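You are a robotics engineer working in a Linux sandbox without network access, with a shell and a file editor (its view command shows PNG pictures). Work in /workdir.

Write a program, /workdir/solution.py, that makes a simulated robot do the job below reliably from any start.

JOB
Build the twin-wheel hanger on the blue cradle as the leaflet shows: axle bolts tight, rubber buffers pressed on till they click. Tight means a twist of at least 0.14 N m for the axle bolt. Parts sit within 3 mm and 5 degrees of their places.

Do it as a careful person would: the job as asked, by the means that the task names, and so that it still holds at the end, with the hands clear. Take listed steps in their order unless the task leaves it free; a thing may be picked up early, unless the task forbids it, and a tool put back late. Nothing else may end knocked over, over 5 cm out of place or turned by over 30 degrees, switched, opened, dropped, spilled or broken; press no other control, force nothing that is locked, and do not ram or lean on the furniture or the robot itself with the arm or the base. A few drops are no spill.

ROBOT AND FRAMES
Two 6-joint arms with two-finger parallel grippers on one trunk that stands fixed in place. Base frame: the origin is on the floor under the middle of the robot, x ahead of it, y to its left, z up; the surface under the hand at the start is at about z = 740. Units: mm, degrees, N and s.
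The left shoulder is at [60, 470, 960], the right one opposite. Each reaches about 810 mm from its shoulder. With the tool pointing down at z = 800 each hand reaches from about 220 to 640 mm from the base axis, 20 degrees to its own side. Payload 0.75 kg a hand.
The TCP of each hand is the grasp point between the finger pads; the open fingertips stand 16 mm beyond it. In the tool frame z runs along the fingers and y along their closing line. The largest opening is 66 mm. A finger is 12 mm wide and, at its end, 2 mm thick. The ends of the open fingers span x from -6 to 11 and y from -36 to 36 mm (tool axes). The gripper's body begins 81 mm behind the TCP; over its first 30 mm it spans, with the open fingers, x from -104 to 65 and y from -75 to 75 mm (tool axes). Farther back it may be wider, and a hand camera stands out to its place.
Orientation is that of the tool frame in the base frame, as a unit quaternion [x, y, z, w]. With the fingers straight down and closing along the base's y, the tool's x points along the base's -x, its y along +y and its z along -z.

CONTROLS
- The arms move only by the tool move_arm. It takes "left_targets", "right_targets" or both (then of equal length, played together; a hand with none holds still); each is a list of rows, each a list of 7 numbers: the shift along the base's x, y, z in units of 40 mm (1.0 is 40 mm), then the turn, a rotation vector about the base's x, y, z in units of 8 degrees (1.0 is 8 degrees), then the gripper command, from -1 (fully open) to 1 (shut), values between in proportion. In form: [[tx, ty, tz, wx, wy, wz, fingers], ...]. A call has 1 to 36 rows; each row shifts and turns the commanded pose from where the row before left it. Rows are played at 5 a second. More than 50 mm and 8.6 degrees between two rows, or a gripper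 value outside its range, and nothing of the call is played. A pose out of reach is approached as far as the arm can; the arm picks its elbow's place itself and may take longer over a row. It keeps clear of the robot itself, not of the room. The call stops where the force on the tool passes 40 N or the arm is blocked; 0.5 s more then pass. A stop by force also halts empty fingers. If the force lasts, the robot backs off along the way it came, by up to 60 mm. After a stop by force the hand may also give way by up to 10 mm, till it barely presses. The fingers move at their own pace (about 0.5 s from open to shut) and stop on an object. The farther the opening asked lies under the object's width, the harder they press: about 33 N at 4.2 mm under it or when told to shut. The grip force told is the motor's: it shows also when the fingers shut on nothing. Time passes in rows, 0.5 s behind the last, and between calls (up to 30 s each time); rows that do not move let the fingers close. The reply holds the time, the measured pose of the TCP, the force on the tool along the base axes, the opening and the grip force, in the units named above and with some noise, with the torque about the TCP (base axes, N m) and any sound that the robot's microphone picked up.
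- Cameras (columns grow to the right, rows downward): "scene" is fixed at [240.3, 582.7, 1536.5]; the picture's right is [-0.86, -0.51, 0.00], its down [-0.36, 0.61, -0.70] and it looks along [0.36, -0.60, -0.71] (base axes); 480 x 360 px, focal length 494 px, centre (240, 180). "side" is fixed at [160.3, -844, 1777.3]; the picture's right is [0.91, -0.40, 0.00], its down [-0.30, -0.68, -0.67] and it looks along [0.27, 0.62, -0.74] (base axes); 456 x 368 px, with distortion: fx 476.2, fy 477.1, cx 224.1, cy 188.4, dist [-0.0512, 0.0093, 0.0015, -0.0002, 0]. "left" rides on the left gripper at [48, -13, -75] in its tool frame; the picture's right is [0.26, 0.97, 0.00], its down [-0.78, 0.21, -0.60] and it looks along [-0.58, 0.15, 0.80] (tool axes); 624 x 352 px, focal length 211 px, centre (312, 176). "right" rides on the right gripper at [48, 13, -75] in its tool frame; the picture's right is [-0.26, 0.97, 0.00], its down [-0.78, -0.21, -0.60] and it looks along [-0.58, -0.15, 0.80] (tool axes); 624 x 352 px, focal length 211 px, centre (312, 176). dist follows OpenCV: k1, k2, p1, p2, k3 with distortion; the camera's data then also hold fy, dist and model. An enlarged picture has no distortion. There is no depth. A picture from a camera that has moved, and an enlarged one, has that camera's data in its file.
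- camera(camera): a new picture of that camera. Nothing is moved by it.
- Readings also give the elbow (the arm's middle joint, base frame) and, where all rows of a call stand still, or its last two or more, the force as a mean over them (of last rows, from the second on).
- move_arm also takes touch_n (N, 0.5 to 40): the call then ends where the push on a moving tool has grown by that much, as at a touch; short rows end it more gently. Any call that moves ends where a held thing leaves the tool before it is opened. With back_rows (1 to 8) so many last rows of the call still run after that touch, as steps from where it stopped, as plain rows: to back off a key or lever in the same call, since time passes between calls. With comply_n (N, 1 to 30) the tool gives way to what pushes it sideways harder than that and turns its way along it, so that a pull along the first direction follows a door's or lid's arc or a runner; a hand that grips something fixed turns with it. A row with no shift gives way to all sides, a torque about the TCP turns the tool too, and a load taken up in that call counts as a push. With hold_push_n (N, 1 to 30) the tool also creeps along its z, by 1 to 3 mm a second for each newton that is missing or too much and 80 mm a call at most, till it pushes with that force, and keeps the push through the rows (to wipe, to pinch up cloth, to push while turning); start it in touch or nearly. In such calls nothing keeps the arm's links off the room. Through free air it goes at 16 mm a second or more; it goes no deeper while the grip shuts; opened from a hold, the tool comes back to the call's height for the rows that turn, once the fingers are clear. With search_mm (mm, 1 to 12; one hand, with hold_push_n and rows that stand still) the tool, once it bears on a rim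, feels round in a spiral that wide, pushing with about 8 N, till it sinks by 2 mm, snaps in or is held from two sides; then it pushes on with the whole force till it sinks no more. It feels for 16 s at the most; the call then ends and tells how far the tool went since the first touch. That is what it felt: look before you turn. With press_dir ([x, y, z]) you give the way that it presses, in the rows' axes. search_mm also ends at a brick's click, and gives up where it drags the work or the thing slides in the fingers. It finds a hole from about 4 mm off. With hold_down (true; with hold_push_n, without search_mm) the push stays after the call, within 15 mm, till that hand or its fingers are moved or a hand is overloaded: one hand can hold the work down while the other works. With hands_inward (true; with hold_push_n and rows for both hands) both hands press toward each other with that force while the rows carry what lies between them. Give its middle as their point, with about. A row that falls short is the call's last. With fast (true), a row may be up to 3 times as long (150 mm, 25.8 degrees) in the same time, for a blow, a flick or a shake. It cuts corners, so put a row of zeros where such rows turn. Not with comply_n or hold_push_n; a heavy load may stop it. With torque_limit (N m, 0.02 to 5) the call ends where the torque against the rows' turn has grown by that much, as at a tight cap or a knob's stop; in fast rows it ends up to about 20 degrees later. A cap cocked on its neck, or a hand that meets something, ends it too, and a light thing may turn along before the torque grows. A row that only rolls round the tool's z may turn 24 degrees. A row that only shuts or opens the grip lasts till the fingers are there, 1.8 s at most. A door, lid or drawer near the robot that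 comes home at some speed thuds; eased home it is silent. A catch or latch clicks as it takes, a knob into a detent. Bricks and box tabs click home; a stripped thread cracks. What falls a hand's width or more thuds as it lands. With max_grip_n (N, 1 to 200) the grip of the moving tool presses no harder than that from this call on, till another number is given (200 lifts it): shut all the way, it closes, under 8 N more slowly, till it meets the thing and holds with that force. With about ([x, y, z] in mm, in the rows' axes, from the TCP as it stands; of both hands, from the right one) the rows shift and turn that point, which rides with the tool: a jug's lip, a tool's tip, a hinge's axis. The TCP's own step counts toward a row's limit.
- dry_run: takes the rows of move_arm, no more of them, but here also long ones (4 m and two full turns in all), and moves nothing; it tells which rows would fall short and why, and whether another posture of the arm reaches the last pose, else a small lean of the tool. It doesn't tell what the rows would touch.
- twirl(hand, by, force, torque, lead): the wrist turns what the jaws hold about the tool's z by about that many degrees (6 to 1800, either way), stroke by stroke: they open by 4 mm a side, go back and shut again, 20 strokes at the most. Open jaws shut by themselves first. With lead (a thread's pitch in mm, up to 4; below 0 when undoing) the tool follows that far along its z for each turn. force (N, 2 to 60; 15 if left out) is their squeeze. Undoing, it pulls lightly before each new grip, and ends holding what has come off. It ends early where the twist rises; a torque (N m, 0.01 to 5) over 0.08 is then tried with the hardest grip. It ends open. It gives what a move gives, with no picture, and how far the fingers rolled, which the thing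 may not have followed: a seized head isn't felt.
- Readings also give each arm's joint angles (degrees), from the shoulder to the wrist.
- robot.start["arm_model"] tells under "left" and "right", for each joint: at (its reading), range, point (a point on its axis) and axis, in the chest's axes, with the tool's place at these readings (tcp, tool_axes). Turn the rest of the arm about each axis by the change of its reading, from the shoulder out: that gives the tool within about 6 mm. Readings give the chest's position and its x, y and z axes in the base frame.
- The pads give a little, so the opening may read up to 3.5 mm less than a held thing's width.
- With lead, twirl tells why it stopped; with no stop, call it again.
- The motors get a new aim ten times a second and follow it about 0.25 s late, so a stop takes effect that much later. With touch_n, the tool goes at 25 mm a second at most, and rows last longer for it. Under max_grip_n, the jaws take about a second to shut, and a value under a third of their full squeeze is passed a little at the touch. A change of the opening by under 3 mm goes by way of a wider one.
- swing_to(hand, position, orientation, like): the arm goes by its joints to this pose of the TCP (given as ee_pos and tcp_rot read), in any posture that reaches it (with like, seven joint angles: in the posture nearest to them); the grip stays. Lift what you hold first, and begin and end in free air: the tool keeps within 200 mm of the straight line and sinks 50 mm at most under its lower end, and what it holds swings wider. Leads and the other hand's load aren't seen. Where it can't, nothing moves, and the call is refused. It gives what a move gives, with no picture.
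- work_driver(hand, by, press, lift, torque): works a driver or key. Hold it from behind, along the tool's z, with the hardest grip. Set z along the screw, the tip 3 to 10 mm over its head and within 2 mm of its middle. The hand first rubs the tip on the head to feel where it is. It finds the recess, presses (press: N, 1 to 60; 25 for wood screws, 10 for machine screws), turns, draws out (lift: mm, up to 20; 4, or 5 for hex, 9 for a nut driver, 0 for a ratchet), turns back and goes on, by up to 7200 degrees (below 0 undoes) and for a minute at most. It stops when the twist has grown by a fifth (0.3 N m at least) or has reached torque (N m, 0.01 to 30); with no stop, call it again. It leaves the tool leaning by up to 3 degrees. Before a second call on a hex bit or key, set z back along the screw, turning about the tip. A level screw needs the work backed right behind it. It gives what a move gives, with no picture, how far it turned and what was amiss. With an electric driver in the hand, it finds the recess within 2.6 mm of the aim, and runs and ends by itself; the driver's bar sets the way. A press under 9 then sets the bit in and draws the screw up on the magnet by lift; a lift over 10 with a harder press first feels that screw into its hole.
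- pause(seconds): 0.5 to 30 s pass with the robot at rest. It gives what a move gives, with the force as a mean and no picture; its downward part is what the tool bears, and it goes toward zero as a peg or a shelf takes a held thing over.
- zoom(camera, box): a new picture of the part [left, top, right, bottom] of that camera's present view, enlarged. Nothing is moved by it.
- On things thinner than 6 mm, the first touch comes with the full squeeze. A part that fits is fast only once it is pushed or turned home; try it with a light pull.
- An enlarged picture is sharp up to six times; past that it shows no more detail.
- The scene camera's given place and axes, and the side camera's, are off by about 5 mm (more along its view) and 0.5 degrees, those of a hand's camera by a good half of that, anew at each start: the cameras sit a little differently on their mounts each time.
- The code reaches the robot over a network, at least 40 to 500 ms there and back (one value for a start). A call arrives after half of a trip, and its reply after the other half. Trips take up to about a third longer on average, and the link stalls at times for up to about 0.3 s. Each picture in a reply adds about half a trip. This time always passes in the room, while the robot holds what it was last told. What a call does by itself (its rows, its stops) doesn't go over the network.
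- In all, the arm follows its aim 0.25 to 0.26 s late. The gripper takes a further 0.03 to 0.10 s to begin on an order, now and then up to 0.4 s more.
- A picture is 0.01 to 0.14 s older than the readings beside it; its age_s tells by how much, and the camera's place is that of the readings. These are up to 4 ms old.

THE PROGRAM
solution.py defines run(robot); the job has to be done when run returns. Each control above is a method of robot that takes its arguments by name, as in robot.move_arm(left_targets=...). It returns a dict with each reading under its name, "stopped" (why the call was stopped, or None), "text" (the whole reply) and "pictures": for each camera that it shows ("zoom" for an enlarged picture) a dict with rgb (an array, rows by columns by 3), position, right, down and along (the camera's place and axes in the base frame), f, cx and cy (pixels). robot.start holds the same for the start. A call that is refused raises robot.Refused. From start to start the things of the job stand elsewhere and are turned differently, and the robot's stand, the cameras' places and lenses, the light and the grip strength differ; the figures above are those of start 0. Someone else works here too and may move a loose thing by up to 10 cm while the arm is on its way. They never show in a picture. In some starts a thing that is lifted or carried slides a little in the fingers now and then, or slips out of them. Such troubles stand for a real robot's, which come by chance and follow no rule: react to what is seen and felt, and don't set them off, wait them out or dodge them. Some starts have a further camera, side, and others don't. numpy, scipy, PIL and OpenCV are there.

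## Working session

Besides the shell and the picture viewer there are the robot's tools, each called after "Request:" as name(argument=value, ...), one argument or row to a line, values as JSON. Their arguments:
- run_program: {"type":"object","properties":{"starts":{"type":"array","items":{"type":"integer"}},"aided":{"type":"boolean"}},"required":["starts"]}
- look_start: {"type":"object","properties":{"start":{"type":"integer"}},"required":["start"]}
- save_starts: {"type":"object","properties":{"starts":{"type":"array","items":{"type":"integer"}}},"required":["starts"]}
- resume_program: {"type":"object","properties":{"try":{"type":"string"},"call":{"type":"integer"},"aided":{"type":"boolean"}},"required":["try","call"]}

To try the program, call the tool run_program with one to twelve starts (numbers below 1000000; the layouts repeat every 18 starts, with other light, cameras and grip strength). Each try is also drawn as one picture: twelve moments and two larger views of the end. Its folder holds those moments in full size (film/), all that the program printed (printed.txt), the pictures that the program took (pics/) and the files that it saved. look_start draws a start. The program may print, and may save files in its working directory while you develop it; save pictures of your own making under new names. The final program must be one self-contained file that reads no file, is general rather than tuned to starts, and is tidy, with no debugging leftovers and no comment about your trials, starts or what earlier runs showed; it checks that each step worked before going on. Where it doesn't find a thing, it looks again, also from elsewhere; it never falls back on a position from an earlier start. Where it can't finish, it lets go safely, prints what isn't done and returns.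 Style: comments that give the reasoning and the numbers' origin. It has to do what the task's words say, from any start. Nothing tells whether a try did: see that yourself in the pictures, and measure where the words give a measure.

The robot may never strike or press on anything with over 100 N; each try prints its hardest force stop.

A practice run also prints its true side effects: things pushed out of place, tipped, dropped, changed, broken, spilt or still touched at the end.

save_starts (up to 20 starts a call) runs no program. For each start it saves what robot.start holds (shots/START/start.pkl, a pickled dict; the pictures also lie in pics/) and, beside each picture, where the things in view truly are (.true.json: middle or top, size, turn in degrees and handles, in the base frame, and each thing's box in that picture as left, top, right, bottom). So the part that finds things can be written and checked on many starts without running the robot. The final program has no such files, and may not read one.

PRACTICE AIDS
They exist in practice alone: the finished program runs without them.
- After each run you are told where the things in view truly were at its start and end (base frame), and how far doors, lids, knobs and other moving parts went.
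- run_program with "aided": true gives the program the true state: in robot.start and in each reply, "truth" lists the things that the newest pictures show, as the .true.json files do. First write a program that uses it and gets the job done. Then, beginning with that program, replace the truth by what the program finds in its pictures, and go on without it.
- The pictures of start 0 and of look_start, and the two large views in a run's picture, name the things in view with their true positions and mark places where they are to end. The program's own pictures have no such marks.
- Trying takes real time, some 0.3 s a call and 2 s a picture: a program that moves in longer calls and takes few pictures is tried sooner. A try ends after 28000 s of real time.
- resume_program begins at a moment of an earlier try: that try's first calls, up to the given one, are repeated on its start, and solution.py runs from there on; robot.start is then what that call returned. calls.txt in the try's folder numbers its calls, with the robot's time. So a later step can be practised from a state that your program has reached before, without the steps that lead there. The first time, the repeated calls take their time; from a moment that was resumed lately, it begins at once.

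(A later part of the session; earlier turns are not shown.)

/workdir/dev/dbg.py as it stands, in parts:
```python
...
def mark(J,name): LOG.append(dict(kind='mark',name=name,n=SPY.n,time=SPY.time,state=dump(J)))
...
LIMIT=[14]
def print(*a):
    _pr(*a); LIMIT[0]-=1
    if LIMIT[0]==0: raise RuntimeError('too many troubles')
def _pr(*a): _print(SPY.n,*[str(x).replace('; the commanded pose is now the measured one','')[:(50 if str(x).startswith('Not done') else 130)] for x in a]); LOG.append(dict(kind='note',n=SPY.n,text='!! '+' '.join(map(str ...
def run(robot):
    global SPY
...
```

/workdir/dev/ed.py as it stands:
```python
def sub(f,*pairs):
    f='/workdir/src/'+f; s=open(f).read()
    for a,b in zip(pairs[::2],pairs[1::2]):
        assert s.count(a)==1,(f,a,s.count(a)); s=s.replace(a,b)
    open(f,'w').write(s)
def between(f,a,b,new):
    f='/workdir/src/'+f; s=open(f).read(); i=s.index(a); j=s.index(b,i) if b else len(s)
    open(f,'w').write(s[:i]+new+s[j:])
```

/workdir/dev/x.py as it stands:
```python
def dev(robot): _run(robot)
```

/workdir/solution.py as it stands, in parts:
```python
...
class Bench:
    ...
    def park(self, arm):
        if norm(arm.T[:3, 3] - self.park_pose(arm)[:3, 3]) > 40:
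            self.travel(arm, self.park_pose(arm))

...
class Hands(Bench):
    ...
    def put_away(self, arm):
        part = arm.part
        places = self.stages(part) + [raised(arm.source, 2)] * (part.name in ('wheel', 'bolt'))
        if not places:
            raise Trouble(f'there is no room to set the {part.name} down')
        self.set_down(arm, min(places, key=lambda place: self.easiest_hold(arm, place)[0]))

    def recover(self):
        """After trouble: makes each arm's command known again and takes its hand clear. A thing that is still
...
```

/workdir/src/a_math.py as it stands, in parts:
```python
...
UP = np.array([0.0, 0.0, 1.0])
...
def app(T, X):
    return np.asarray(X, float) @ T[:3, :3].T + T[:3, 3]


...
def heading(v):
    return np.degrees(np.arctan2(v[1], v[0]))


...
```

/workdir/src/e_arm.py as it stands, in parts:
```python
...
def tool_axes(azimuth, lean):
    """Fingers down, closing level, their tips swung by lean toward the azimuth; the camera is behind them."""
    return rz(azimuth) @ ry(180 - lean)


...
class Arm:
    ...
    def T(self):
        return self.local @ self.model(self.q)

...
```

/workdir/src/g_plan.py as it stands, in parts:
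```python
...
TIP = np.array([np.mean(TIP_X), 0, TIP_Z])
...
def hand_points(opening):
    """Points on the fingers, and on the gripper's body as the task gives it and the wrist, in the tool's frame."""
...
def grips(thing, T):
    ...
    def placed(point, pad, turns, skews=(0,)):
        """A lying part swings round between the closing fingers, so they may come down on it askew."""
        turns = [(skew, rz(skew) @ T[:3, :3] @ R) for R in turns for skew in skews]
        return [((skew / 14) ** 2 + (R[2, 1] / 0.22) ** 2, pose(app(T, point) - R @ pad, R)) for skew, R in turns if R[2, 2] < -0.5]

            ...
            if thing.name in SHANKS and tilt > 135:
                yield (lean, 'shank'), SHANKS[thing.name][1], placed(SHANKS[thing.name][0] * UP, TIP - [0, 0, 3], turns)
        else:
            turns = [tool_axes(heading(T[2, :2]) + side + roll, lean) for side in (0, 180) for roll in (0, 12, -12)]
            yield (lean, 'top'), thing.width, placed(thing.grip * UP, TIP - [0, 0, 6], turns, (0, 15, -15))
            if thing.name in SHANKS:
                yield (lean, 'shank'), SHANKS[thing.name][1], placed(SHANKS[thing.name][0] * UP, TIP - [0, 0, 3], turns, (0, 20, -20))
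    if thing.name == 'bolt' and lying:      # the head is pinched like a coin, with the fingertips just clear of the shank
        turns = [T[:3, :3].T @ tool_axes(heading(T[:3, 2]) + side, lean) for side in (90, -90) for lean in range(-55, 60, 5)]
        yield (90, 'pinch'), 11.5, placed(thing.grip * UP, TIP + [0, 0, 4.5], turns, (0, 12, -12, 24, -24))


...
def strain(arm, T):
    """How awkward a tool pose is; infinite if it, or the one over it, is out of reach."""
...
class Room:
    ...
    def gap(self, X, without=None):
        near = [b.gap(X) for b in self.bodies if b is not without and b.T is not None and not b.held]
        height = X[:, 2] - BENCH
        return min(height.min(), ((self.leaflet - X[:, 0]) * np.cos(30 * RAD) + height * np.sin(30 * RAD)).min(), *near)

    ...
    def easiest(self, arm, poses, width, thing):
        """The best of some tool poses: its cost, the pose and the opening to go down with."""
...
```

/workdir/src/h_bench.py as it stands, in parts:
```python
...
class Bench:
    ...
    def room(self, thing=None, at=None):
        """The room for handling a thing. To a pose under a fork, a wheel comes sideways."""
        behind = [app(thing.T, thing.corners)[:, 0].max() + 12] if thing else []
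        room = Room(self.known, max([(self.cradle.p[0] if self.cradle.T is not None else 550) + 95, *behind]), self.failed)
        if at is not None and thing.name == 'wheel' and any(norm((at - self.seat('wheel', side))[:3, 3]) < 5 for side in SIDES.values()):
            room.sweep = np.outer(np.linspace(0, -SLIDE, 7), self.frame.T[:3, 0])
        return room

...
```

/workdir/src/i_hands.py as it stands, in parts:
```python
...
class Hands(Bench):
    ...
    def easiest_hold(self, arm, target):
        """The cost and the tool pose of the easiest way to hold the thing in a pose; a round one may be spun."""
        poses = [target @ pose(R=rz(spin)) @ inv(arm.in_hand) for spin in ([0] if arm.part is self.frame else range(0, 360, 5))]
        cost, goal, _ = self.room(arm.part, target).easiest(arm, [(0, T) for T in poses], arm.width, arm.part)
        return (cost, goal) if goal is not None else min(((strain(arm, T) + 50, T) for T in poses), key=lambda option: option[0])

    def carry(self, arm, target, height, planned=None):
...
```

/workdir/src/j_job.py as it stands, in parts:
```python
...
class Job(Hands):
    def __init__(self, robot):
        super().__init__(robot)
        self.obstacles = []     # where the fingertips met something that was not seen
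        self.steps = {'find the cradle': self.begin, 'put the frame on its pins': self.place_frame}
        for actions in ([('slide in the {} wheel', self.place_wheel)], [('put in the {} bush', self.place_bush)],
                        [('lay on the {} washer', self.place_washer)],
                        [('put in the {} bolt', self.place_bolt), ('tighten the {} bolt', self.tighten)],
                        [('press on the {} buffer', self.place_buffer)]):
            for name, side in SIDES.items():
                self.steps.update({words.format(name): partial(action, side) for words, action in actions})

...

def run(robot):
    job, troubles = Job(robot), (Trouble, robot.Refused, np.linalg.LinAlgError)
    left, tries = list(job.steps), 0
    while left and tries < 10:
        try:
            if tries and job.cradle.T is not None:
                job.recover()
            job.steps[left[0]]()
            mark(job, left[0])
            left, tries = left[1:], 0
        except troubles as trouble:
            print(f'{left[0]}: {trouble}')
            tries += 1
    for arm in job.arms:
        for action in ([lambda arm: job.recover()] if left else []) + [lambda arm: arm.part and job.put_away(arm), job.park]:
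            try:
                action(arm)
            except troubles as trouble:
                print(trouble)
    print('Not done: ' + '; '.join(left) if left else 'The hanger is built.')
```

View /workdir/dev/m.png

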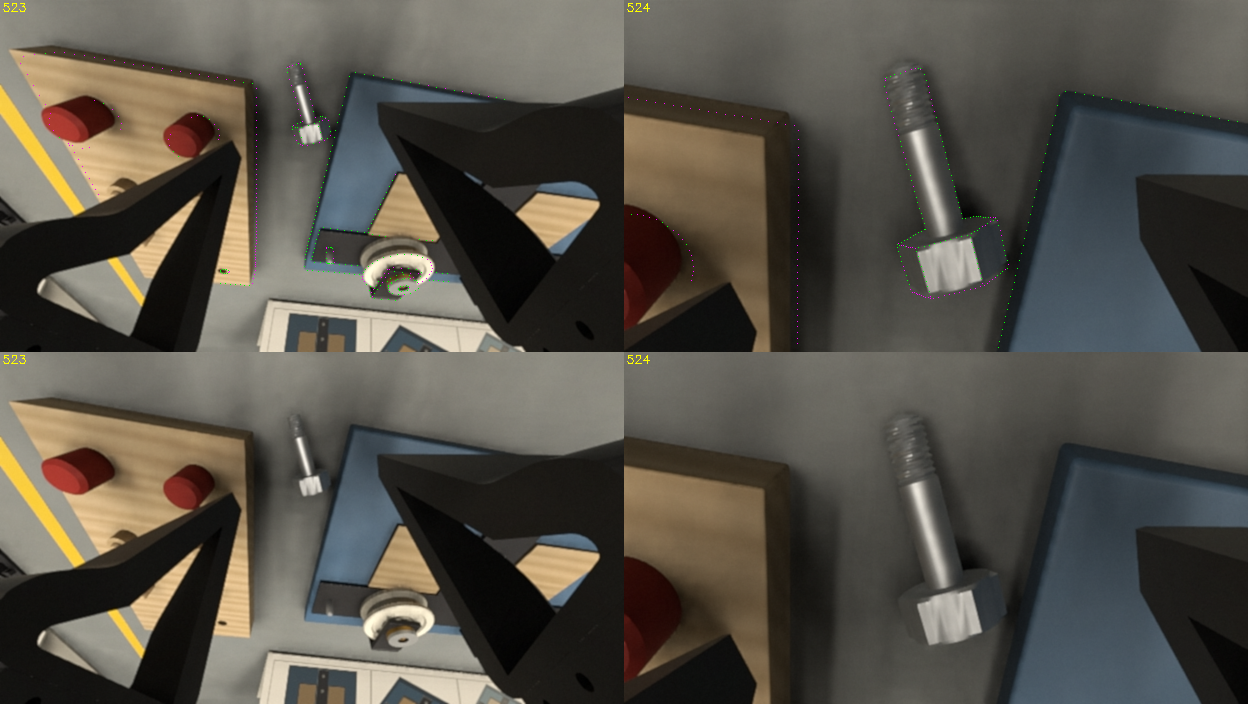

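```bash
cd /workdir && python3 - <<'E'
exec(open('/workdir/dev/ed.py').read())
sub('g_plan.py',"""        turns = [T[:3, :3].T @ tool_axes(heading(T[:3, 2]) + side, lean) for side in (90, -90) for lean in range(-55, 60, 5)]
        yield (90, 'pinch'), 11.5, placed(thing.grip * UP, TIP + [0, 0, 4.5], turns, (0, 12, -12, 24, -24))
""","""        for side in (90, -90):
            turns = [T[:3, :3].T @ tool_axes(heading(T[:3, 2]) + side, lean) for lean in range(-55, 60, 5)]
            yield (side, 'pinch'), 11.5, placed(thing.grip * UP, TIP + [0, 0, 4.5], turns, (0, 12, -12, 24, -24))
""")
sub('i_hands.py',"""        cost, goal, _ = self.room(arm.part, target).easiest(arm, [(0, T) for T in poses], arm.width, arm.part)
        return (cost, goal) if goal is not None else min(((strain(arm, T) + 50, T) for T in poses), key=lambda option: option[0])
""","""        room = self.room(arm.part, target)
        cost, goal, _ = room.easiest(arm, [(0, T) for T in poses], arm.width, arm.part)
        if goal is not None:
            return cost, goal
        # At need the fingertips may touch first, for they go by feel; the gripper's body has to stay clear.
        dearer = lambda T: 50 if room.gap(app(T, hand_points(arm.width)[1])) > 5 else np.inf
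        return min(((strain(arm, T) + dearer(T), T) for T in poses), key=lambda option: option[0])
""")
E
cat src/a_math.py | head -40; cat src/f_find.py; cat dev/build.py
```

```text
from contextlib import contextmanager
from copy import copy
from functools import lru_cache, partial
from itertools import product

import cv2
import numpy as np
from scipy.optimize import linprog
from scipy.spatial import ConvexHull
from scipy.spatial.transform import Rotation


# ----------------------------------------------------------------------------------------------
# Poses (4 x 4 matrices, mm and degrees)
# ----------------------------------------------------------------------------------------------

UP = np.array([0.0, 0.0, 1.0])
RAD = np.pi / 180
norm = np.linalg.norm


def unit(v):
    v = np.asarray(v, float)
    return v / np.maximum(norm(v, axis=-1, keepdims=True), 1e-12)


def rot(v):
    return Rotation.from_rotvec(np.array(v, float), degrees=True).as_matrix()


def rotvec(R):
    return Rotation.from_matrix(np.array(R)).as_rotvec(degrees=True)


def rx(a):
    c, s = np.cos(a * RAD), np.sin(a * RAD)
    return np.array([[1, 0, 0], [0, c, -s], [0, s, c]])


def ry(a):


# ----------------------------------------------------------------------------------------------
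# Finding things: patches of the right colour and shape in a map of the bench give first guesses
# ----------------------------------------------------------------------------------------------

CELL = 3.0
GRID = np.stack(np.meshgrid(np.arange(200, 800, CELL), np.arange(-600, 600, CELL), [0.0], indexing='ij'), -1)[:, :, 0]


def ramp(x, zero, one):
    return np.clip((x - zero) / (one - zero), 0, 1)


def bench_map(view, z):
    """The view's tones as if everything lay at this height, and where it shows the bench at all."""
    picture = view.pictures[0]
    return picture.sample(picture.tones, view.project(GRID + z * UP)), view.shows(GRID + z * UP)


def likeness(t, material):
    """From 0 to 1, how much tones (taken against the bench's grey) look like a material."""
    light, warm, purple = np.moveaxis(t, -1, 0)
    plain = ramp(abs(warm), 0.45, 0.3)
    return dict(blue=ramp(warm, -0.25, -0.5), dark=ramp(light - 2 * purple, -0.15, -0.45) * plain,
                white=ramp(light, 0.15, 0.3) * plain, zinc=ramp(light, -0.05, 0.15) * ramp(abs(warm), 0.3, 0.15),
                wood=ramp(warm, 0.25, 0.4) * ramp(warm, 1.3, 1.05), red=ramp(purple, 0.4, 0.8) * ramp(warm, 0.4, 0.8),
                brass=ramp(purple, -0.2, -0.4) * ramp(warm, 0.15, 0.3))[material]


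def footprint(body, yaw):
    """A template: positive where the body shows its main material from above, negative in a band round it."""
    reach, band = (15, 7) if isinstance(body, Part) else (50, 9)
    xy = np.stack(np.meshgrid(*[np.arange(-reach, reach + 1) * CELL] * 2, [0.0], indexing='ij'), -1).reshape(-1, 3)
    eye = 1e5 * UP
    depth, seen = cast([Body('', body.shapes, body.hiding, pose(R=rz(yaw)))], eye, unit(xy - eye))
    inside = (seen == body.shapes[0].material).reshape(2 * reach + 1, -1)
    covered = np.isfinite(depth).reshape(inside.shape).astype(np.uint8)
    around = cv2.dilate(covered, np.ones((band, band))) > covered
    return np.float32(inside / inside.sum() - around / around.sum())


def open_map(view, z, known):
    """Tones against the bench's grey, and the cells that are in view and not taken by known things."""
    t, seen = bench_map(view, z)
    taken = np.zeros(seen.shape, np.uint8)
    taken[seen] = cast(known, view.p, unit(GRID[seen] + z * UP - view.p))[0] < np.inf
    return t - view.grey, seen & (cv2.dilate(taken, np.ones((3, 3))) == 0)


def apart(found, distance):
    """The best of the scored places, best first, less those that lie near a better one."""
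    best = []
    for guess in sorted(found, key=lambda g: -g[0]):
        if all(norm(guess[1] - other[1]) > distance for other in best):
            best.append(guess)
    return best


def votes(view, body, z, known):
    """For each cell 0.5 if it shows the body's main material, -0.5 if it doesn't, and 0 if it is hidden."""
    t, free = open_map(view, z, known)
    return np.float32((likeness(t, list(COLOURS)[body.shapes[0].material]) - 0.5) * free)


def best_places(vote, templates, z, least):
    """Where the templates, one for each yaw, collect the most votes: score (1 at best), place and yaw."""
    scores = np.array([cv2.filter2D(vote, -1, template, borderType=cv2.BORDER_CONSTANT) for template in templates.values()])
    score = scores.max(0)
    tops = np.argwhere((score == cv2.dilate(score, np.ones((9, 9)))) & (score > least))
    return apart([(score[i, j], GRID[i, j] + z * UP, list(templates)[scores[:, i, j].argmax()]) for i, j in tops], 20)


def matches(view, body, z, yaws, known):
    return best_places(votes(view, body, z, known), {yaw: footprint(body, yaw) for yaw in yaws}, z, 0.35)


def specks(view, known):
    """Steel has no colour of its own. It shows as a speck of light and dark, as big as a bolt, on plain bench."""
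    z = BENCH + 8
    t, free = open_map(view, z, known)
    around = cv2.medianBlur(np.uint8(np.clip(128 + 80 * t[..., 0], 0, 255)), 15) / 80 - 1.6
    free &= (abs(t[..., 1]) < 0.4) & (norm(GRID[..., :2] - view.p[:2], axis=-1) < 1.3 * (view.p[2] - z))
    contrast, found = abs(t[..., 0] - around) * free, []
    for level in (0.07, 0.11, 0.17, 0.25):
        mask = cv2.morphologyEx(np.uint8(contrast > level), cv2.MORPH_CLOSE, np.ones((3, 3)))
        mask = cv2.morphologyEx(mask, cv2.MORPH_OPEN, np.ones((2, 2)))
        for contour in cv2.findContours(cv2.dilate(mask, np.ones((3, 3))), cv2.RETR_EXTERNAL, cv2.CHAIN_APPROX_NONE)[0]:
            (j, i), size, _ = cv2.minAreaRect(contour)
            width, length = (np.sort(size) - 1) * CELL
            speck = cv2.drawContours(np.zeros_like(mask), [contour], 0, 1, -1)
            ring = (cv2.dilate(speck, np.ones((7, 7))) > speck) & free
            if 28 < length < 62 and 9 < width < 38 and ring.any() and -0.6 < np.median(t[ring, 0]) < 0.3:
                alone = 1 - np.sqrt((contrast[ring] ** 2).mean() / (contrast[speck & mask > 0] ** 2).mean())
                found.append((alone * np.exp(-((length - 44) / 14) ** 2 - ((width - 22) / 12) ** 2), GRID[round(i), round(j)] + z * UP, 0))
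    return apart([guess for guess in found if guess[0] > 0.15], 25)


def strays(view, known):
    """On the cradle, the frame or the board, a bolt or a washer shows as a patch that lacks their colour."""
    z = BENCH + 22
    t, seen = bench_map(view, z)
    expected = np.full(seen.shape, -1)
    expected[seen] = cast(known, view.p, unit(GRID[seen] + z * UP - view.p))[1]
    odd = seen.copy()
    for name, material in MATERIAL.items():
        near = cv2.dilate(np.uint8(expected == material), np.ones((3, 3))) > 0
        odd &= ~(near & (likeness(t - view.grey, name) > 0.4 if name in ('blue', 'wood', 'dark') else True))
    _, _, boxes, middles = cv2.connectedComponentsWithStats(cv2.morphologyEx(np.uint8(odd), cv2.MORPH_OPEN, np.ones((2, 2))))
    return [(0.5, GRID[0, 0] + [CELL * (i - 0.5), CELL * (j - 0.5), z], 0)
            for area, (j, i) in zip(boxes[:, 4] * CELL ** 2, middles) if 70 < area < 1200]


def has_colour(view, part, known):
    """Tells if what shows of a part has its colour. The outline is not enough: a bush's flange has that of a washer."""
    def tone(points):
        return np.median(picture.sample(picture.tones, view.project(points, picture)[None])[0] - view.grey, axis=0)

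    picture, steps = view.pictures[-1], np.linspace(-part.radius, part.radius, 21)
    X = part.middle + np.array(list(product(steps, steps, [0]))) @ turn_onto(UP, view.p - part.middle).T
    rays, uv = unit(X - view.p), view.project(X, picture)
    depth, material = cast([part], view.p, rays)
    seen = picture.shows(uv) & (material == part.shapes[0].material) & (depth < cast([b for b in known if b is not part], view.p, rays)[0] + 2)
    if seen.sum() < 10 or part.name == 'bolt':      # steel mirrors any colour
        return True
    light, warm, purple = tone(X[seen])
    if part.name == 'bush' and light + view.grey[0] > np.log(235):      # glare leaves only a trace of yellow
        return purple + max(view.grey[2], 0) < -0.08
    if part.name == 'buffer' and angle(view.p - part.middle, part.T[:3, 2]) < 65:       # a dark middle is the hole in its other end
        middle, ring = (tone(app(part.T, circle(part.height * UP, radius, 1)[0]))[0] for radius in (1.5, 5.7))
        return purple > 0.4 and ring - middle < 0.25
    mirrors = part.name == 'washer' and angle(part.T[:3, 2], UP) > 15       # what stands beside it
    return dict(bush=purple < -0.25, buffer=purple > 0.4).get(part.name, abs(purple) < 0.2 and (abs(warm) < 0.33 or mirrors))


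def match_bolt(view, place, known):
    """The poses of a bolt that lies on the bench near a place that look most like the picture, each with its correlation.

    A bolt's outline is faint against the bench, but its shading is steady: bright steel is the lighter, the
    higher the ray points that it mirrors. That is drawn for each heading and slid over the picture. A match
    counts for less where the bench round it is not plain, as at the leaflet's edge."""
    bolt, picture, step, half = Part('bolt'), view.pictures[-1], 0.8, 38
    X = place + np.stack(np.meshgrid(*[np.arange(-70, 71) * step] * 2, [0.0]), -1)[:, :, 0] @ turn_onto(UP, view.p - place).T
    rays, uv = unit(X - view.p), view.project(X, picture)
    t = picture.sample(cv2.GaussianBlur(picture.tones, (0, 0), 0.4 * step * picture.f / norm(view.p - place)), uv) - view.grey

    def grown(mask, mm):
        return cv2.distanceTransform(np.uint8(~mask), cv2.DIST_L2, 3) * step <= mm

    def detail(image, valid):
        blurred = [cv2.GaussianBlur(np.float32(x), (0, 0), 4 / step) for x in (image * valid, valid)]
        return np.float32(np.clip(image - blurred[0] / (blurred[1] + 1e-3), -0.4, 0.4) * valid)

    others = np.isfinite(cast(known, view.p, rays.reshape(-1, 3))[0]).reshape(uv.shape[:2])
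    plain = picture.shows(uv) & ~grown(others, 1.5) & ~grown(abs(t[..., 1]) > 0.45, 1)
    seen, rough = detail(t[..., 0], plain), np.hypot(*np.gradient(t[..., 0])) ** 2 * plain * ~grown(~plain, 1)
    found, middle = [], rays[70 - half:71 + half, 70 - half:71 + half]
    for yaw in range(0, 360, 10):
        bolt.T = pose([*place[:2], BENCH]) @ bolt.resting(80, yaw)
        depth = cast([bolt], view.p, middle.reshape(-1, 3))[0].reshape(middle.shape[:2])
        own = np.isfinite(depth)
        normals = unit(np.cross(*np.gradient(middle * np.where(own, depth, depth[own].max())[..., None], axis=(0, 1))))
        mirrored = middle[..., 2] - 2 * (middle * normals).sum(-1) * normals[..., 2]
        drawn = np.where(own, 0.28 * mirrored - 0.2 + 0.6 * np.maximum(mirrored, 0) ** 4, -0.15 * grown(own, 2.5))
        window = np.float32(grown(own, 9))
        drawn = detail(cv2.GaussianBlur(drawn, (0, 0), 0.6), np.ones_like(own))
        slide = lambda image, template: cv2.matchTemplate(image, template, cv2.TM_CCORR)
        score = slide(seen, drawn) / np.sqrt((slide(seen ** 2, window) + 1) * (drawn ** 2).sum())
        i, j = np.unravel_index(score.argmax(), score.shape)
        ray, there = rays[i + half, j + half], np.s_[i:i + 2 * half + 1, j:j + 2 * half + 1]
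        inside, around = (rough[there][mask].sum() / (plain[there][mask].sum() + 1) for mask in (own, grown(own, 16) & ~grown(own, 5)))
        clutter = np.clip(np.sqrt(around / (inside + 1e-6)), 0.15, 0.7) - 0.15
        found.append((score[i, j] - 0.6 * clutter, pose(view.p + ray * (place[2] - view.p[2]) / ray[2] - place) @ bolt.T))
    tops = [this for i, this in enumerate(found) if this[0] >= max(found[i - 1][0], found[(i + 1) % len(found)][0], 0.15)]
    return sorted(tops, key=lambda top: -top[0])[:4]


def match_outline(view, part, places, reach, known):
    """Poses of a part within reach of some places, leaning any way, each with how much of its outline lies on
    edges that the known things don't explain.

    The outline is drawn for each tilt against the line of sight, turned in steps and slid over the picture."""
    picture, step = copy(view.pictures[-1]), 0.8
    picture.blocked = picture.blocked.copy()
    distance = np.mean([norm(view.p - place) for place in places])
    for u, v in np.vstack([Edges(view, picture, body, known, 2).uv for body in known]).astype(int).tolist():
        cv2.circle(picture.blocked, (u, v), round(1.2 * picture.f / distance) + 1, 1, -1)
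    slide, margin = int(reach / step), int(part.radius * 1.4 / step)
    steps = np.arange(-slide - margin, slide + margin + 1) * step
    planes = [pose(place, turn_onto(UP, view.p - place)) for place in places]
    smooth = cv2.GaussianBlur(picture.tones * np.float32([1, 0.5, 0.5]), (0, 0), 0.4 * step * picture.f / distance)
    edges = []      # for each place and each of eight directions, how clear an edge runs that way
    for plane in planes:
        uv = view.project(app(plane, np.stack(np.meshgrid(steps, steps, [0.0]), -1)[:, :, 0]), picture)
        dy, dx = np.gradient(picture.sample(smooth, uv), axis=(0, 1))
        across = np.array([abs(dy * np.cos(a) - dx * np.sin(a)).max(-1) for a in np.arange(8) * np.pi / 8])
        clear = across ** 2 / (across ** 2 + 0.04 ** 2) * (across / (across.max(0) + 1e-6)) ** 6 * picture.shows(uv)
        clear = [cv2.dilate(np.float32(c), np.ones((3, 3))) for c in clear]
        edges.append([c - 0.5 * cv2.GaussianBlur(c, (0, 0), 5 / step) for c in clear])      # clutter has edges everywhere
    edges, found, eye, n = np.int16(200 * np.array(edges)), [], distance * UP, 2 * slide + 1
    for tilt, spin in product(range(0, 70, 11) if part.name == 'washer' else range(0, 181, 15), (0, 30) if part.name == 'bolt' else [0]):
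        drawn = Body('', part.shapes, part.hiding, pose(R=ry(tilt) @ rz(spin)) @ pose(-part.centre))
        X, D, _ = drawn.outline(eye, 3)
        seen = cast([drawn], eye, unit(X - eye))[0] > norm(X - eye, axis=1) - 1
        X, runs = X[seen] * distance / (distance - X[seen, 2:]), np.degrees(np.arctan2(D[seen, 1], D[seen, 0]))
        for turn in np.linspace(0, 360, max(round(2.4 * part.radius * np.sin(tilt * RAD)), 1), endpoint=False):
            cells = np.clip(np.rint(X @ rz(turn)[:2].T / step).astype(int) + margin, 0, 2 * margin)
            score = sum(edges[:, way, i:i + n, j:j + n] for (j, i), way in zip(cells, np.rint((runs + turn) / 22.5).astype(int) % 8))
            k, i, j = np.unravel_index(score.argmax(), score.shape)
            found.append((score.max() / 200 / (len(X) + 10), planes[k] @ pose([(j - slide) * step, (i - slide) * step, 0], rz(turn)) @ drawn.T))
    return sorted(found, key=lambda pair: -pair[0])[:120]
import sys,glob
parts=[open(f).read() for f in sorted(glob.glob('/workdir/src/[a-z]_*.py'))]+[open('/workdir/dev/'+f).read() for f in sys.argv[1:]]
open('/workdir/solution.py','w').write(''.join(parts))
compile(''.join(parts),'s','exec')
```

```bash
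cd /workdir && python3 - <<'E'
exec(open('/workdir/dev/ed.py').read())
s=open('src/j_job.py').read()
i=s.index('def run(robot):')
s=s[:i].rstrip('\n')+'''

    def clear_up(self):
        for arm in self.arms:
            if arm.part:
                self.put_away(arm)
            self.park(arm)

    def attempt(self, words, action):
        """Does a step, with up to ten tries; tells if it is done."""
        for _ in range(10):
            try:
                if self.upset:
                    self.recover()
                self.upset = False
                action()
                mark(self, words)
                return True
            except (Trouble, self.refused, ValueError, IndexError) as trouble:      # the last two: a fit with nothing to go by
                print(f'{words}: {trouble}')
                self.upset = True
        return False


def run(robot):
    job = Job(robot)
    left = list(job.steps)
    while left and job.attempt(left[0], job.steps[left[0]]):
        del left[0]
    if not job.attempt('take the hands clear', job.clear_up):
        left.append('take the hands clear')
    print('Not done: ' + '; '.join(left) if left else 'The hanger is built.')
'''
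s=s.replace("""        self.obstacles = []     # where the fingertips met something that was not seen
""","""        self.refused, self.upset = robot.Refused, False
        self.obstacles = []     # where the fingertips met something that was not seen
""")
open('src/j_job.py','w').write(s)
s=open('dev/dbg.py').read()
s=s.replace("""def print(*a):
    _pr(*a);""","""def print(*a):
    import sys
    ex=sys.exc_info()
    if ex[0] and not issubclass(ex[0],Trouble): _pr('BUG',' < '.join(f'{f.name}:{f.lineno}' for f in traceback.extract_tb(ex[2])[::-1]))
    _pr(*a);""")
open('dev/dbg.py','w').write(s)
E
cat > dev/lint.py <<'E'
import ast,sys,builtins,symtable
src=open(sys.argv[1] if len(sys.argv)>1 else '/workdir/solution.py').read()
top=symtable.symtable(src,'s','exec'); G={s.get_name() for s in top.get_symbols() if s.is_assigned() or s.is_imported() or s.is_namespace()}|set(dir(builtins))
used=set()
def walk(t):
    for s in t.get_symbols():
        if s.is_referenced() and (s.is_global() or t is top): used.add(s.get_name())
        if s.is_global() and s.is_referenced() and not s.is_assigned() and s.get_name() not in G: print('undefined',s.get_name(),'in',t.get_name(),t.get_lineno())
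    if t.get_type()=='function':
        def refd(t,n): return any((s.get_name()==n and s.is_referenced()) for s in t.get_symbols()) or any(refd(c,n) for c in t.get_children())
        for s in t.get_symbols():
            if s.is_local() and s.get_name() not in('_','self','.0') and not refd(t,s.get_name()): print('unused',s.get_name(),'in',t.get_name(),t.get_lineno())
    for c in t.get_children(): walk(c)
walk(top)
print('unused globals',sorted(n for n in G-set(dir(builtins))-used if n!='run'))
tree=ast.parse(src); attrs={n.attr for n in ast.walk(tree) if isinstance(n,ast.Attribute) and isinstance(n.ctx,ast.Load)}
print('unused methods',[f.name for c in tree.body if isinstance(c,ast.ClassDef) for f in c.body if isinstance(f,ast.FunctionDef) and f.name not in attrs and not f.name.startswith('__')])
print('unused attrs',sorted({n.attr for n in ast.walk(tree) if isinstance(n,ast.Attribute) and isinstance(n.ctx,ast.Store)}-attrs))
E
python3 dev/build.py && python3 dev/lint.py; python3 dev/build.py dbg.py x.py; sed -n 1,200p src/d_things.py
```

```text
unused step in outline 138
unused front in outline 138
unused step in outline 229
unused local in outline 229
unused freedoms in stacked 426
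unused e in stacked 426
unused good in fit 454
unused owner in fit 454
unused x in make_board 550
unused z in make_board 550
unused across_flats in hexagon 559
unused z in hexagon 559
unused opening in make_fingers 609
unused tool in make_fingers 609
unused hull in make_fingers 609
unused side in hull 610
unused vote in best_places 992
unused z in best_places 992
unused dy in match_outline 1104
unused dx in match_outline 1104
unused opening in hand_points 1154
unused y0 in hand_points 1154
unused y1 in hand_points 1154
unused point in placed 1183
unused pad in placed 1183
unused skews in placed 1183
unused without in gap 1254
unused arms in reaches 1280
unused keys in reaches 1280
unused robot in __init__ 1310
unused a in travel 1350
unused b in travel 1350
unused fold in travel 1350
unused arms in lookouts 1380
unused without in floor 1512
undefined note in identify_part 1583
undefined note in pick 1713
unused ways in stages 1749
undefined note in fetch 1778
undefined note in insert 1866
unused name in __init__ 1946
unused side in __init__ 1946
undefined note in inspect 1971
undefined note in place_frame 1994
undefined note in place_to_lift_from 2048
undefined note in lift_frame 2061
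undefined note in wheel_frame 2102
unused drag in ways 2112
undefined note in place_bush 2165
undefined note in place_bolt 2214
undefined note in find_standing 2241
undefined note in go_to_bolt 2261
undefined note in tighten 2278
undefined note in place_buffer 2317
undefined mark in attempt 2359
unused globals []
unused methods ['moved']
unused attrs []


# ----------------------------------------------------------------------------------------------
# The things of the job. Sizes were measured in enlarged pictures; each origin is on the underside.
# ----------------------------------------------------------------------------------------------

BENCH = 740.0
CRADLE_TOP, REST_TOP = 16.0, 12.0
PINS, PIN_TOP = (-25.0, -67.0), 10.0         # x on the cradle; height over its top
FRAME_SEAT = pose([45.0, 0, CRADLE_TOP])    # the frame's origin (middle of its crossbar) on the cradle
PLATE, FORK_UNDER, FORK_TOP, STUD_TOP = 4.0, 24.0, 27.5, 17.0
AXLE_Y, STUD_Y = 50.0, 106.0
FRAME_WEIGHT_AT = (-12.0, 0.0)              # from the sizes of its plates
SIDES = dict(left=1, right=-1)
# The height of each part's underside over the frame's when it is home.
SEATS = dict(wheel=PLATE, bush=PLATE, washer=PLATE + 27, bolt=PLATE + 29 - 30.5, buffer=PLATE)
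THREAD, PITCH = 3.5, 1.2                    # a loose bolt stands this high over its seat, and is tight after three turns
SLIDE = 48.0                                # so far from its axle, a wheel is clear of the fork


def make_cradle():
    z = CRADLE_TOP
    shapes = [box(-89.7, 89.7, -121.8, 121.8, 0.5, z, 'blue')]
    shapes += [box(-40, 21, s * 21.1, s * 79.2, z + 0.5, z + PLATE + 0.3, 'wood') for s in (1, -1)]
    shapes += [Cylinder(x, 0, 2.8, z + PIN_TOP - 0.1, z + PIN_TOP, 'steel', (False, True)) for x in PINS]
    return Body('cradle', shapes, [Cylinder(x, 0, 4.8, z, z + PIN_TOP - 3, 'steel') for x in PINS])


def make_frame():
    shapes = [box(-22, 22, -118, 118, 0, PLATE, 'dark'), box(-130, -22, -18, 18, 0, PLATE, 'dark')]
    shapes += [Spot(x - FRAME_SEAT[0, 3], 0, 5.9, PLATE, 'steel') for x in PINS]
    for s in (1, -1):
        y0, y1 = s * AXLE_Y - 13, s * AXLE_Y + 13
        shapes += [box(-12.8, 32.7, y0, y1, FORK_UNDER, FORK_TOP, 'dark', True), box(29, 32.7, y0, y1, 0, FORK_UNDER, 'dark'),
                   box(22, 29, y0, y1, 0, PLATE, 'dark'), Spot(0, s * AXLE_Y, 7.55, FORK_TOP, 'steel'),
                   Spot(0, s * AXLE_Y, 4.5, PLATE, 'hole'), Cylinder(0, s * STUD_Y, 3, PLATE, STUD_TOP - 1, 'steel')]
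    frame = Body('frame', shapes)
    frame.centre, frame.radius = np.array([-40, 0, 10]), 110
    frame.corners = np.array([(x, s * y, 0) for x, y in ((-130, 18), (-22, 118), (22, 118), (33, 63)) for s in (1, -1)])
    frame.underside = np.array([(x, y, 0) for x0, x1, half in ((-22, 22, 118), (-130, -22, 18))
                                for x in np.linspace(x0, x1, (x1 - x0) // 7 + 2) for y in np.linspace(-half, half, half // 4 + 2)])
    return frame


def make_rest():
    """The wooden T that the frame starts on. Its sides lie in shadow, so only its top is measured."""
    bars = (44.5, 68.5, -55, 55), (-68.5, 44.5, -7, 7)
    return Body('rest', [box(*bar, REST_TOP - 0.1, REST_TOP, 'wood', True) for bar in bars], [box(*bar, 0, REST_TOP - 0.1, 'wood') for bar in bars])


# Where the small parts stand on their board: x along it and the height of their undersides.
ON_BOARD, BOARD_ROWS = dict(bush=(25, 20), washer=(-25, 29), buffer=(-75, 20)), (26, -26)


def make_board():
    shapes = [box(-100, 100, -52, 52, 0, 20, 'wood')] + [Spot(75, y, 4.1, 20, 'hole') for y in BOARD_ROWS]
    x, z = ON_BOARD['washer']
    return Body('board', shapes, [Cylinder(x, y, 9, 20, z, 'wood') for y in BOARD_ROWS])


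PART_NAMES = ('wheel', 'bush', 'washer', 'bolt', 'buffer')


def hexagon(across_flats, z):
    return [(*rz(30 + 60 * k)[:2, 0] * across_flats / 2 / np.cos(30 * RAD), z) for k in range(6)]


class Part(Body):
    """A round part, upright when its z points up. The fingers hold it at the height grip, where it is
    width wide, and reach below under that height. Rests are the tilts at which it can lie on a floor."""

    def __init__(self, name):
        self.rests, hiding = dict(bush=(0, 82, 180), bolt=(80, 180), buffer=(0, 90, 180)).get(name, (0,)), []
        if name == 'wheel':         # the upper lip of the grooved rim
            self.height, self.grip, self.width, self.below = 18.0, 16.5, 56.0, 10.0
            shapes = [Cylinder(0, 0, 28, 15, 17, 'white', (False, True), True), Spot(0, 0, 7.2, 17, 'hole')]
            hiding = [Cylinder(0, 0, 24, 3, 15, 'white'), Cylinder(0, 0, 28, 0, 3, 'white')]
        elif name == 'bush':        # the flange
            self.height, self.grip, self.width, self.below = 27.0, 25.5, 22.0, 4.5
            shapes = [Cylinder(0, 0, 11, 24, 27, 'brass', creases=True), Cylinder(0, 0, 7, 2, 24, 'brass', (False, False)),
                      Cylinder(0, 0, 5.6, 0, 2, 'brass', (True, False)), Spot(0, 0, 5.3, 27, 'brass')]
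        elif name == 'washer':
            self.height, self.grip, self.width, self.below = 2.0, 1.0, 22.0, 4.2
            shapes = [Cylinder(0, 0, 11, 0, 2, 'zinc'), Spot(0, 0, 4.3, 2, 'hole')]
        elif name == 'bolt':        # the head, across its corners
            self.height, self.grip, self.width, self.below = 42.0, 36.0, 22.0, 4.0
            shapes = [Hull(hexagon(19, 30.5) + hexagon(19, 41.2), 'steel', True), Cylinder(0, 0, 4, 0.6, 30.5, 'steel', (False, False)),
                      Cylinder(0, 0, 3.5, 0, 0.6, 'steel', (True, False))]
        else:       # closed and chamfered at its top, with a blind hole from below
            self.height, self.grip, self.width, self.below = 19.0, 13.0, 18.0, 6.0
            shapes = [Cylinder(0, 0, 9, 0, 17.5, 'red'), Cylinder(0, 0, 7, 17.5, 19, 'red', (False, True)), Spot(0, 0, 3.5, 0, 'hole', -1)]
        super().__init__(name, shapes, hiding)
        self.fallen = False     # found after a loss: it may lie any way, and on anything
        self.centre, self.radius = self.height / 2 * UP, max(self.width, self.height) / 2
        self.corners = np.array(hexagon(self.width, 0) + hexagon(self.width, self.height))
        self.rims = [(z, s.radius) for s in shapes + hiding if isinstance(s, Cylinder) for z in (s.z0, s.z1)] + [(41.2, 9.5)] * (name == 'bolt')

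    def at_rest(self, T):
        return min(abs(angle(T[:3, 2], UP) - tilt) for tilt in self.rests) < 15

    def resting(self, tilt, yaw):
        """Its pose on a floor at z = 0, its middle over the origin and its top tilted toward the yaw."""
        R = rz(yaw) @ ry(tilt)
        return pose([*(-R[:2, 2] * self.height / 2), max(r * np.sin(tilt * RAD) - z * np.cos(tilt * RAD) for z, r in self.rims)], R)


# Cross-sections of a finger in the tool's frame: z, then x from and to, and y from and to, counted from
# half the opening. The first two span its wedge, whose inner face falls back by 4.6 degrees.
TIP_Z, TIP_X = 16.0, (-2.2, 7.7)
FINGER_WEDGE = [(TIP_Z, *TIP_X, 0.15, 1.8), (-58, -25.7, 23.3, 6.15, 31.8)]
FINGER_ROOT = [(-40, -21, 21, 4, 26), (-47, -23, 27, 4, 28), (-53, -25, 30, 4, 30), (-80, -25, 30, 4, 38)]


def make_fingers(opening, tool):
    def hull(sections, side):
        return Hull([(x, side * y, z) for z, x0, x1, y0, y1 in sections for x in (x0, x1) for y in (y0, y1)], 'black')
    return [Body('finger', [hull(FINGER_WEDGE, s)], [hull(FINGER_ROOT, s)], tool @ pose([0, s * opening / 2, 0])) for s in (1, -1)]
```

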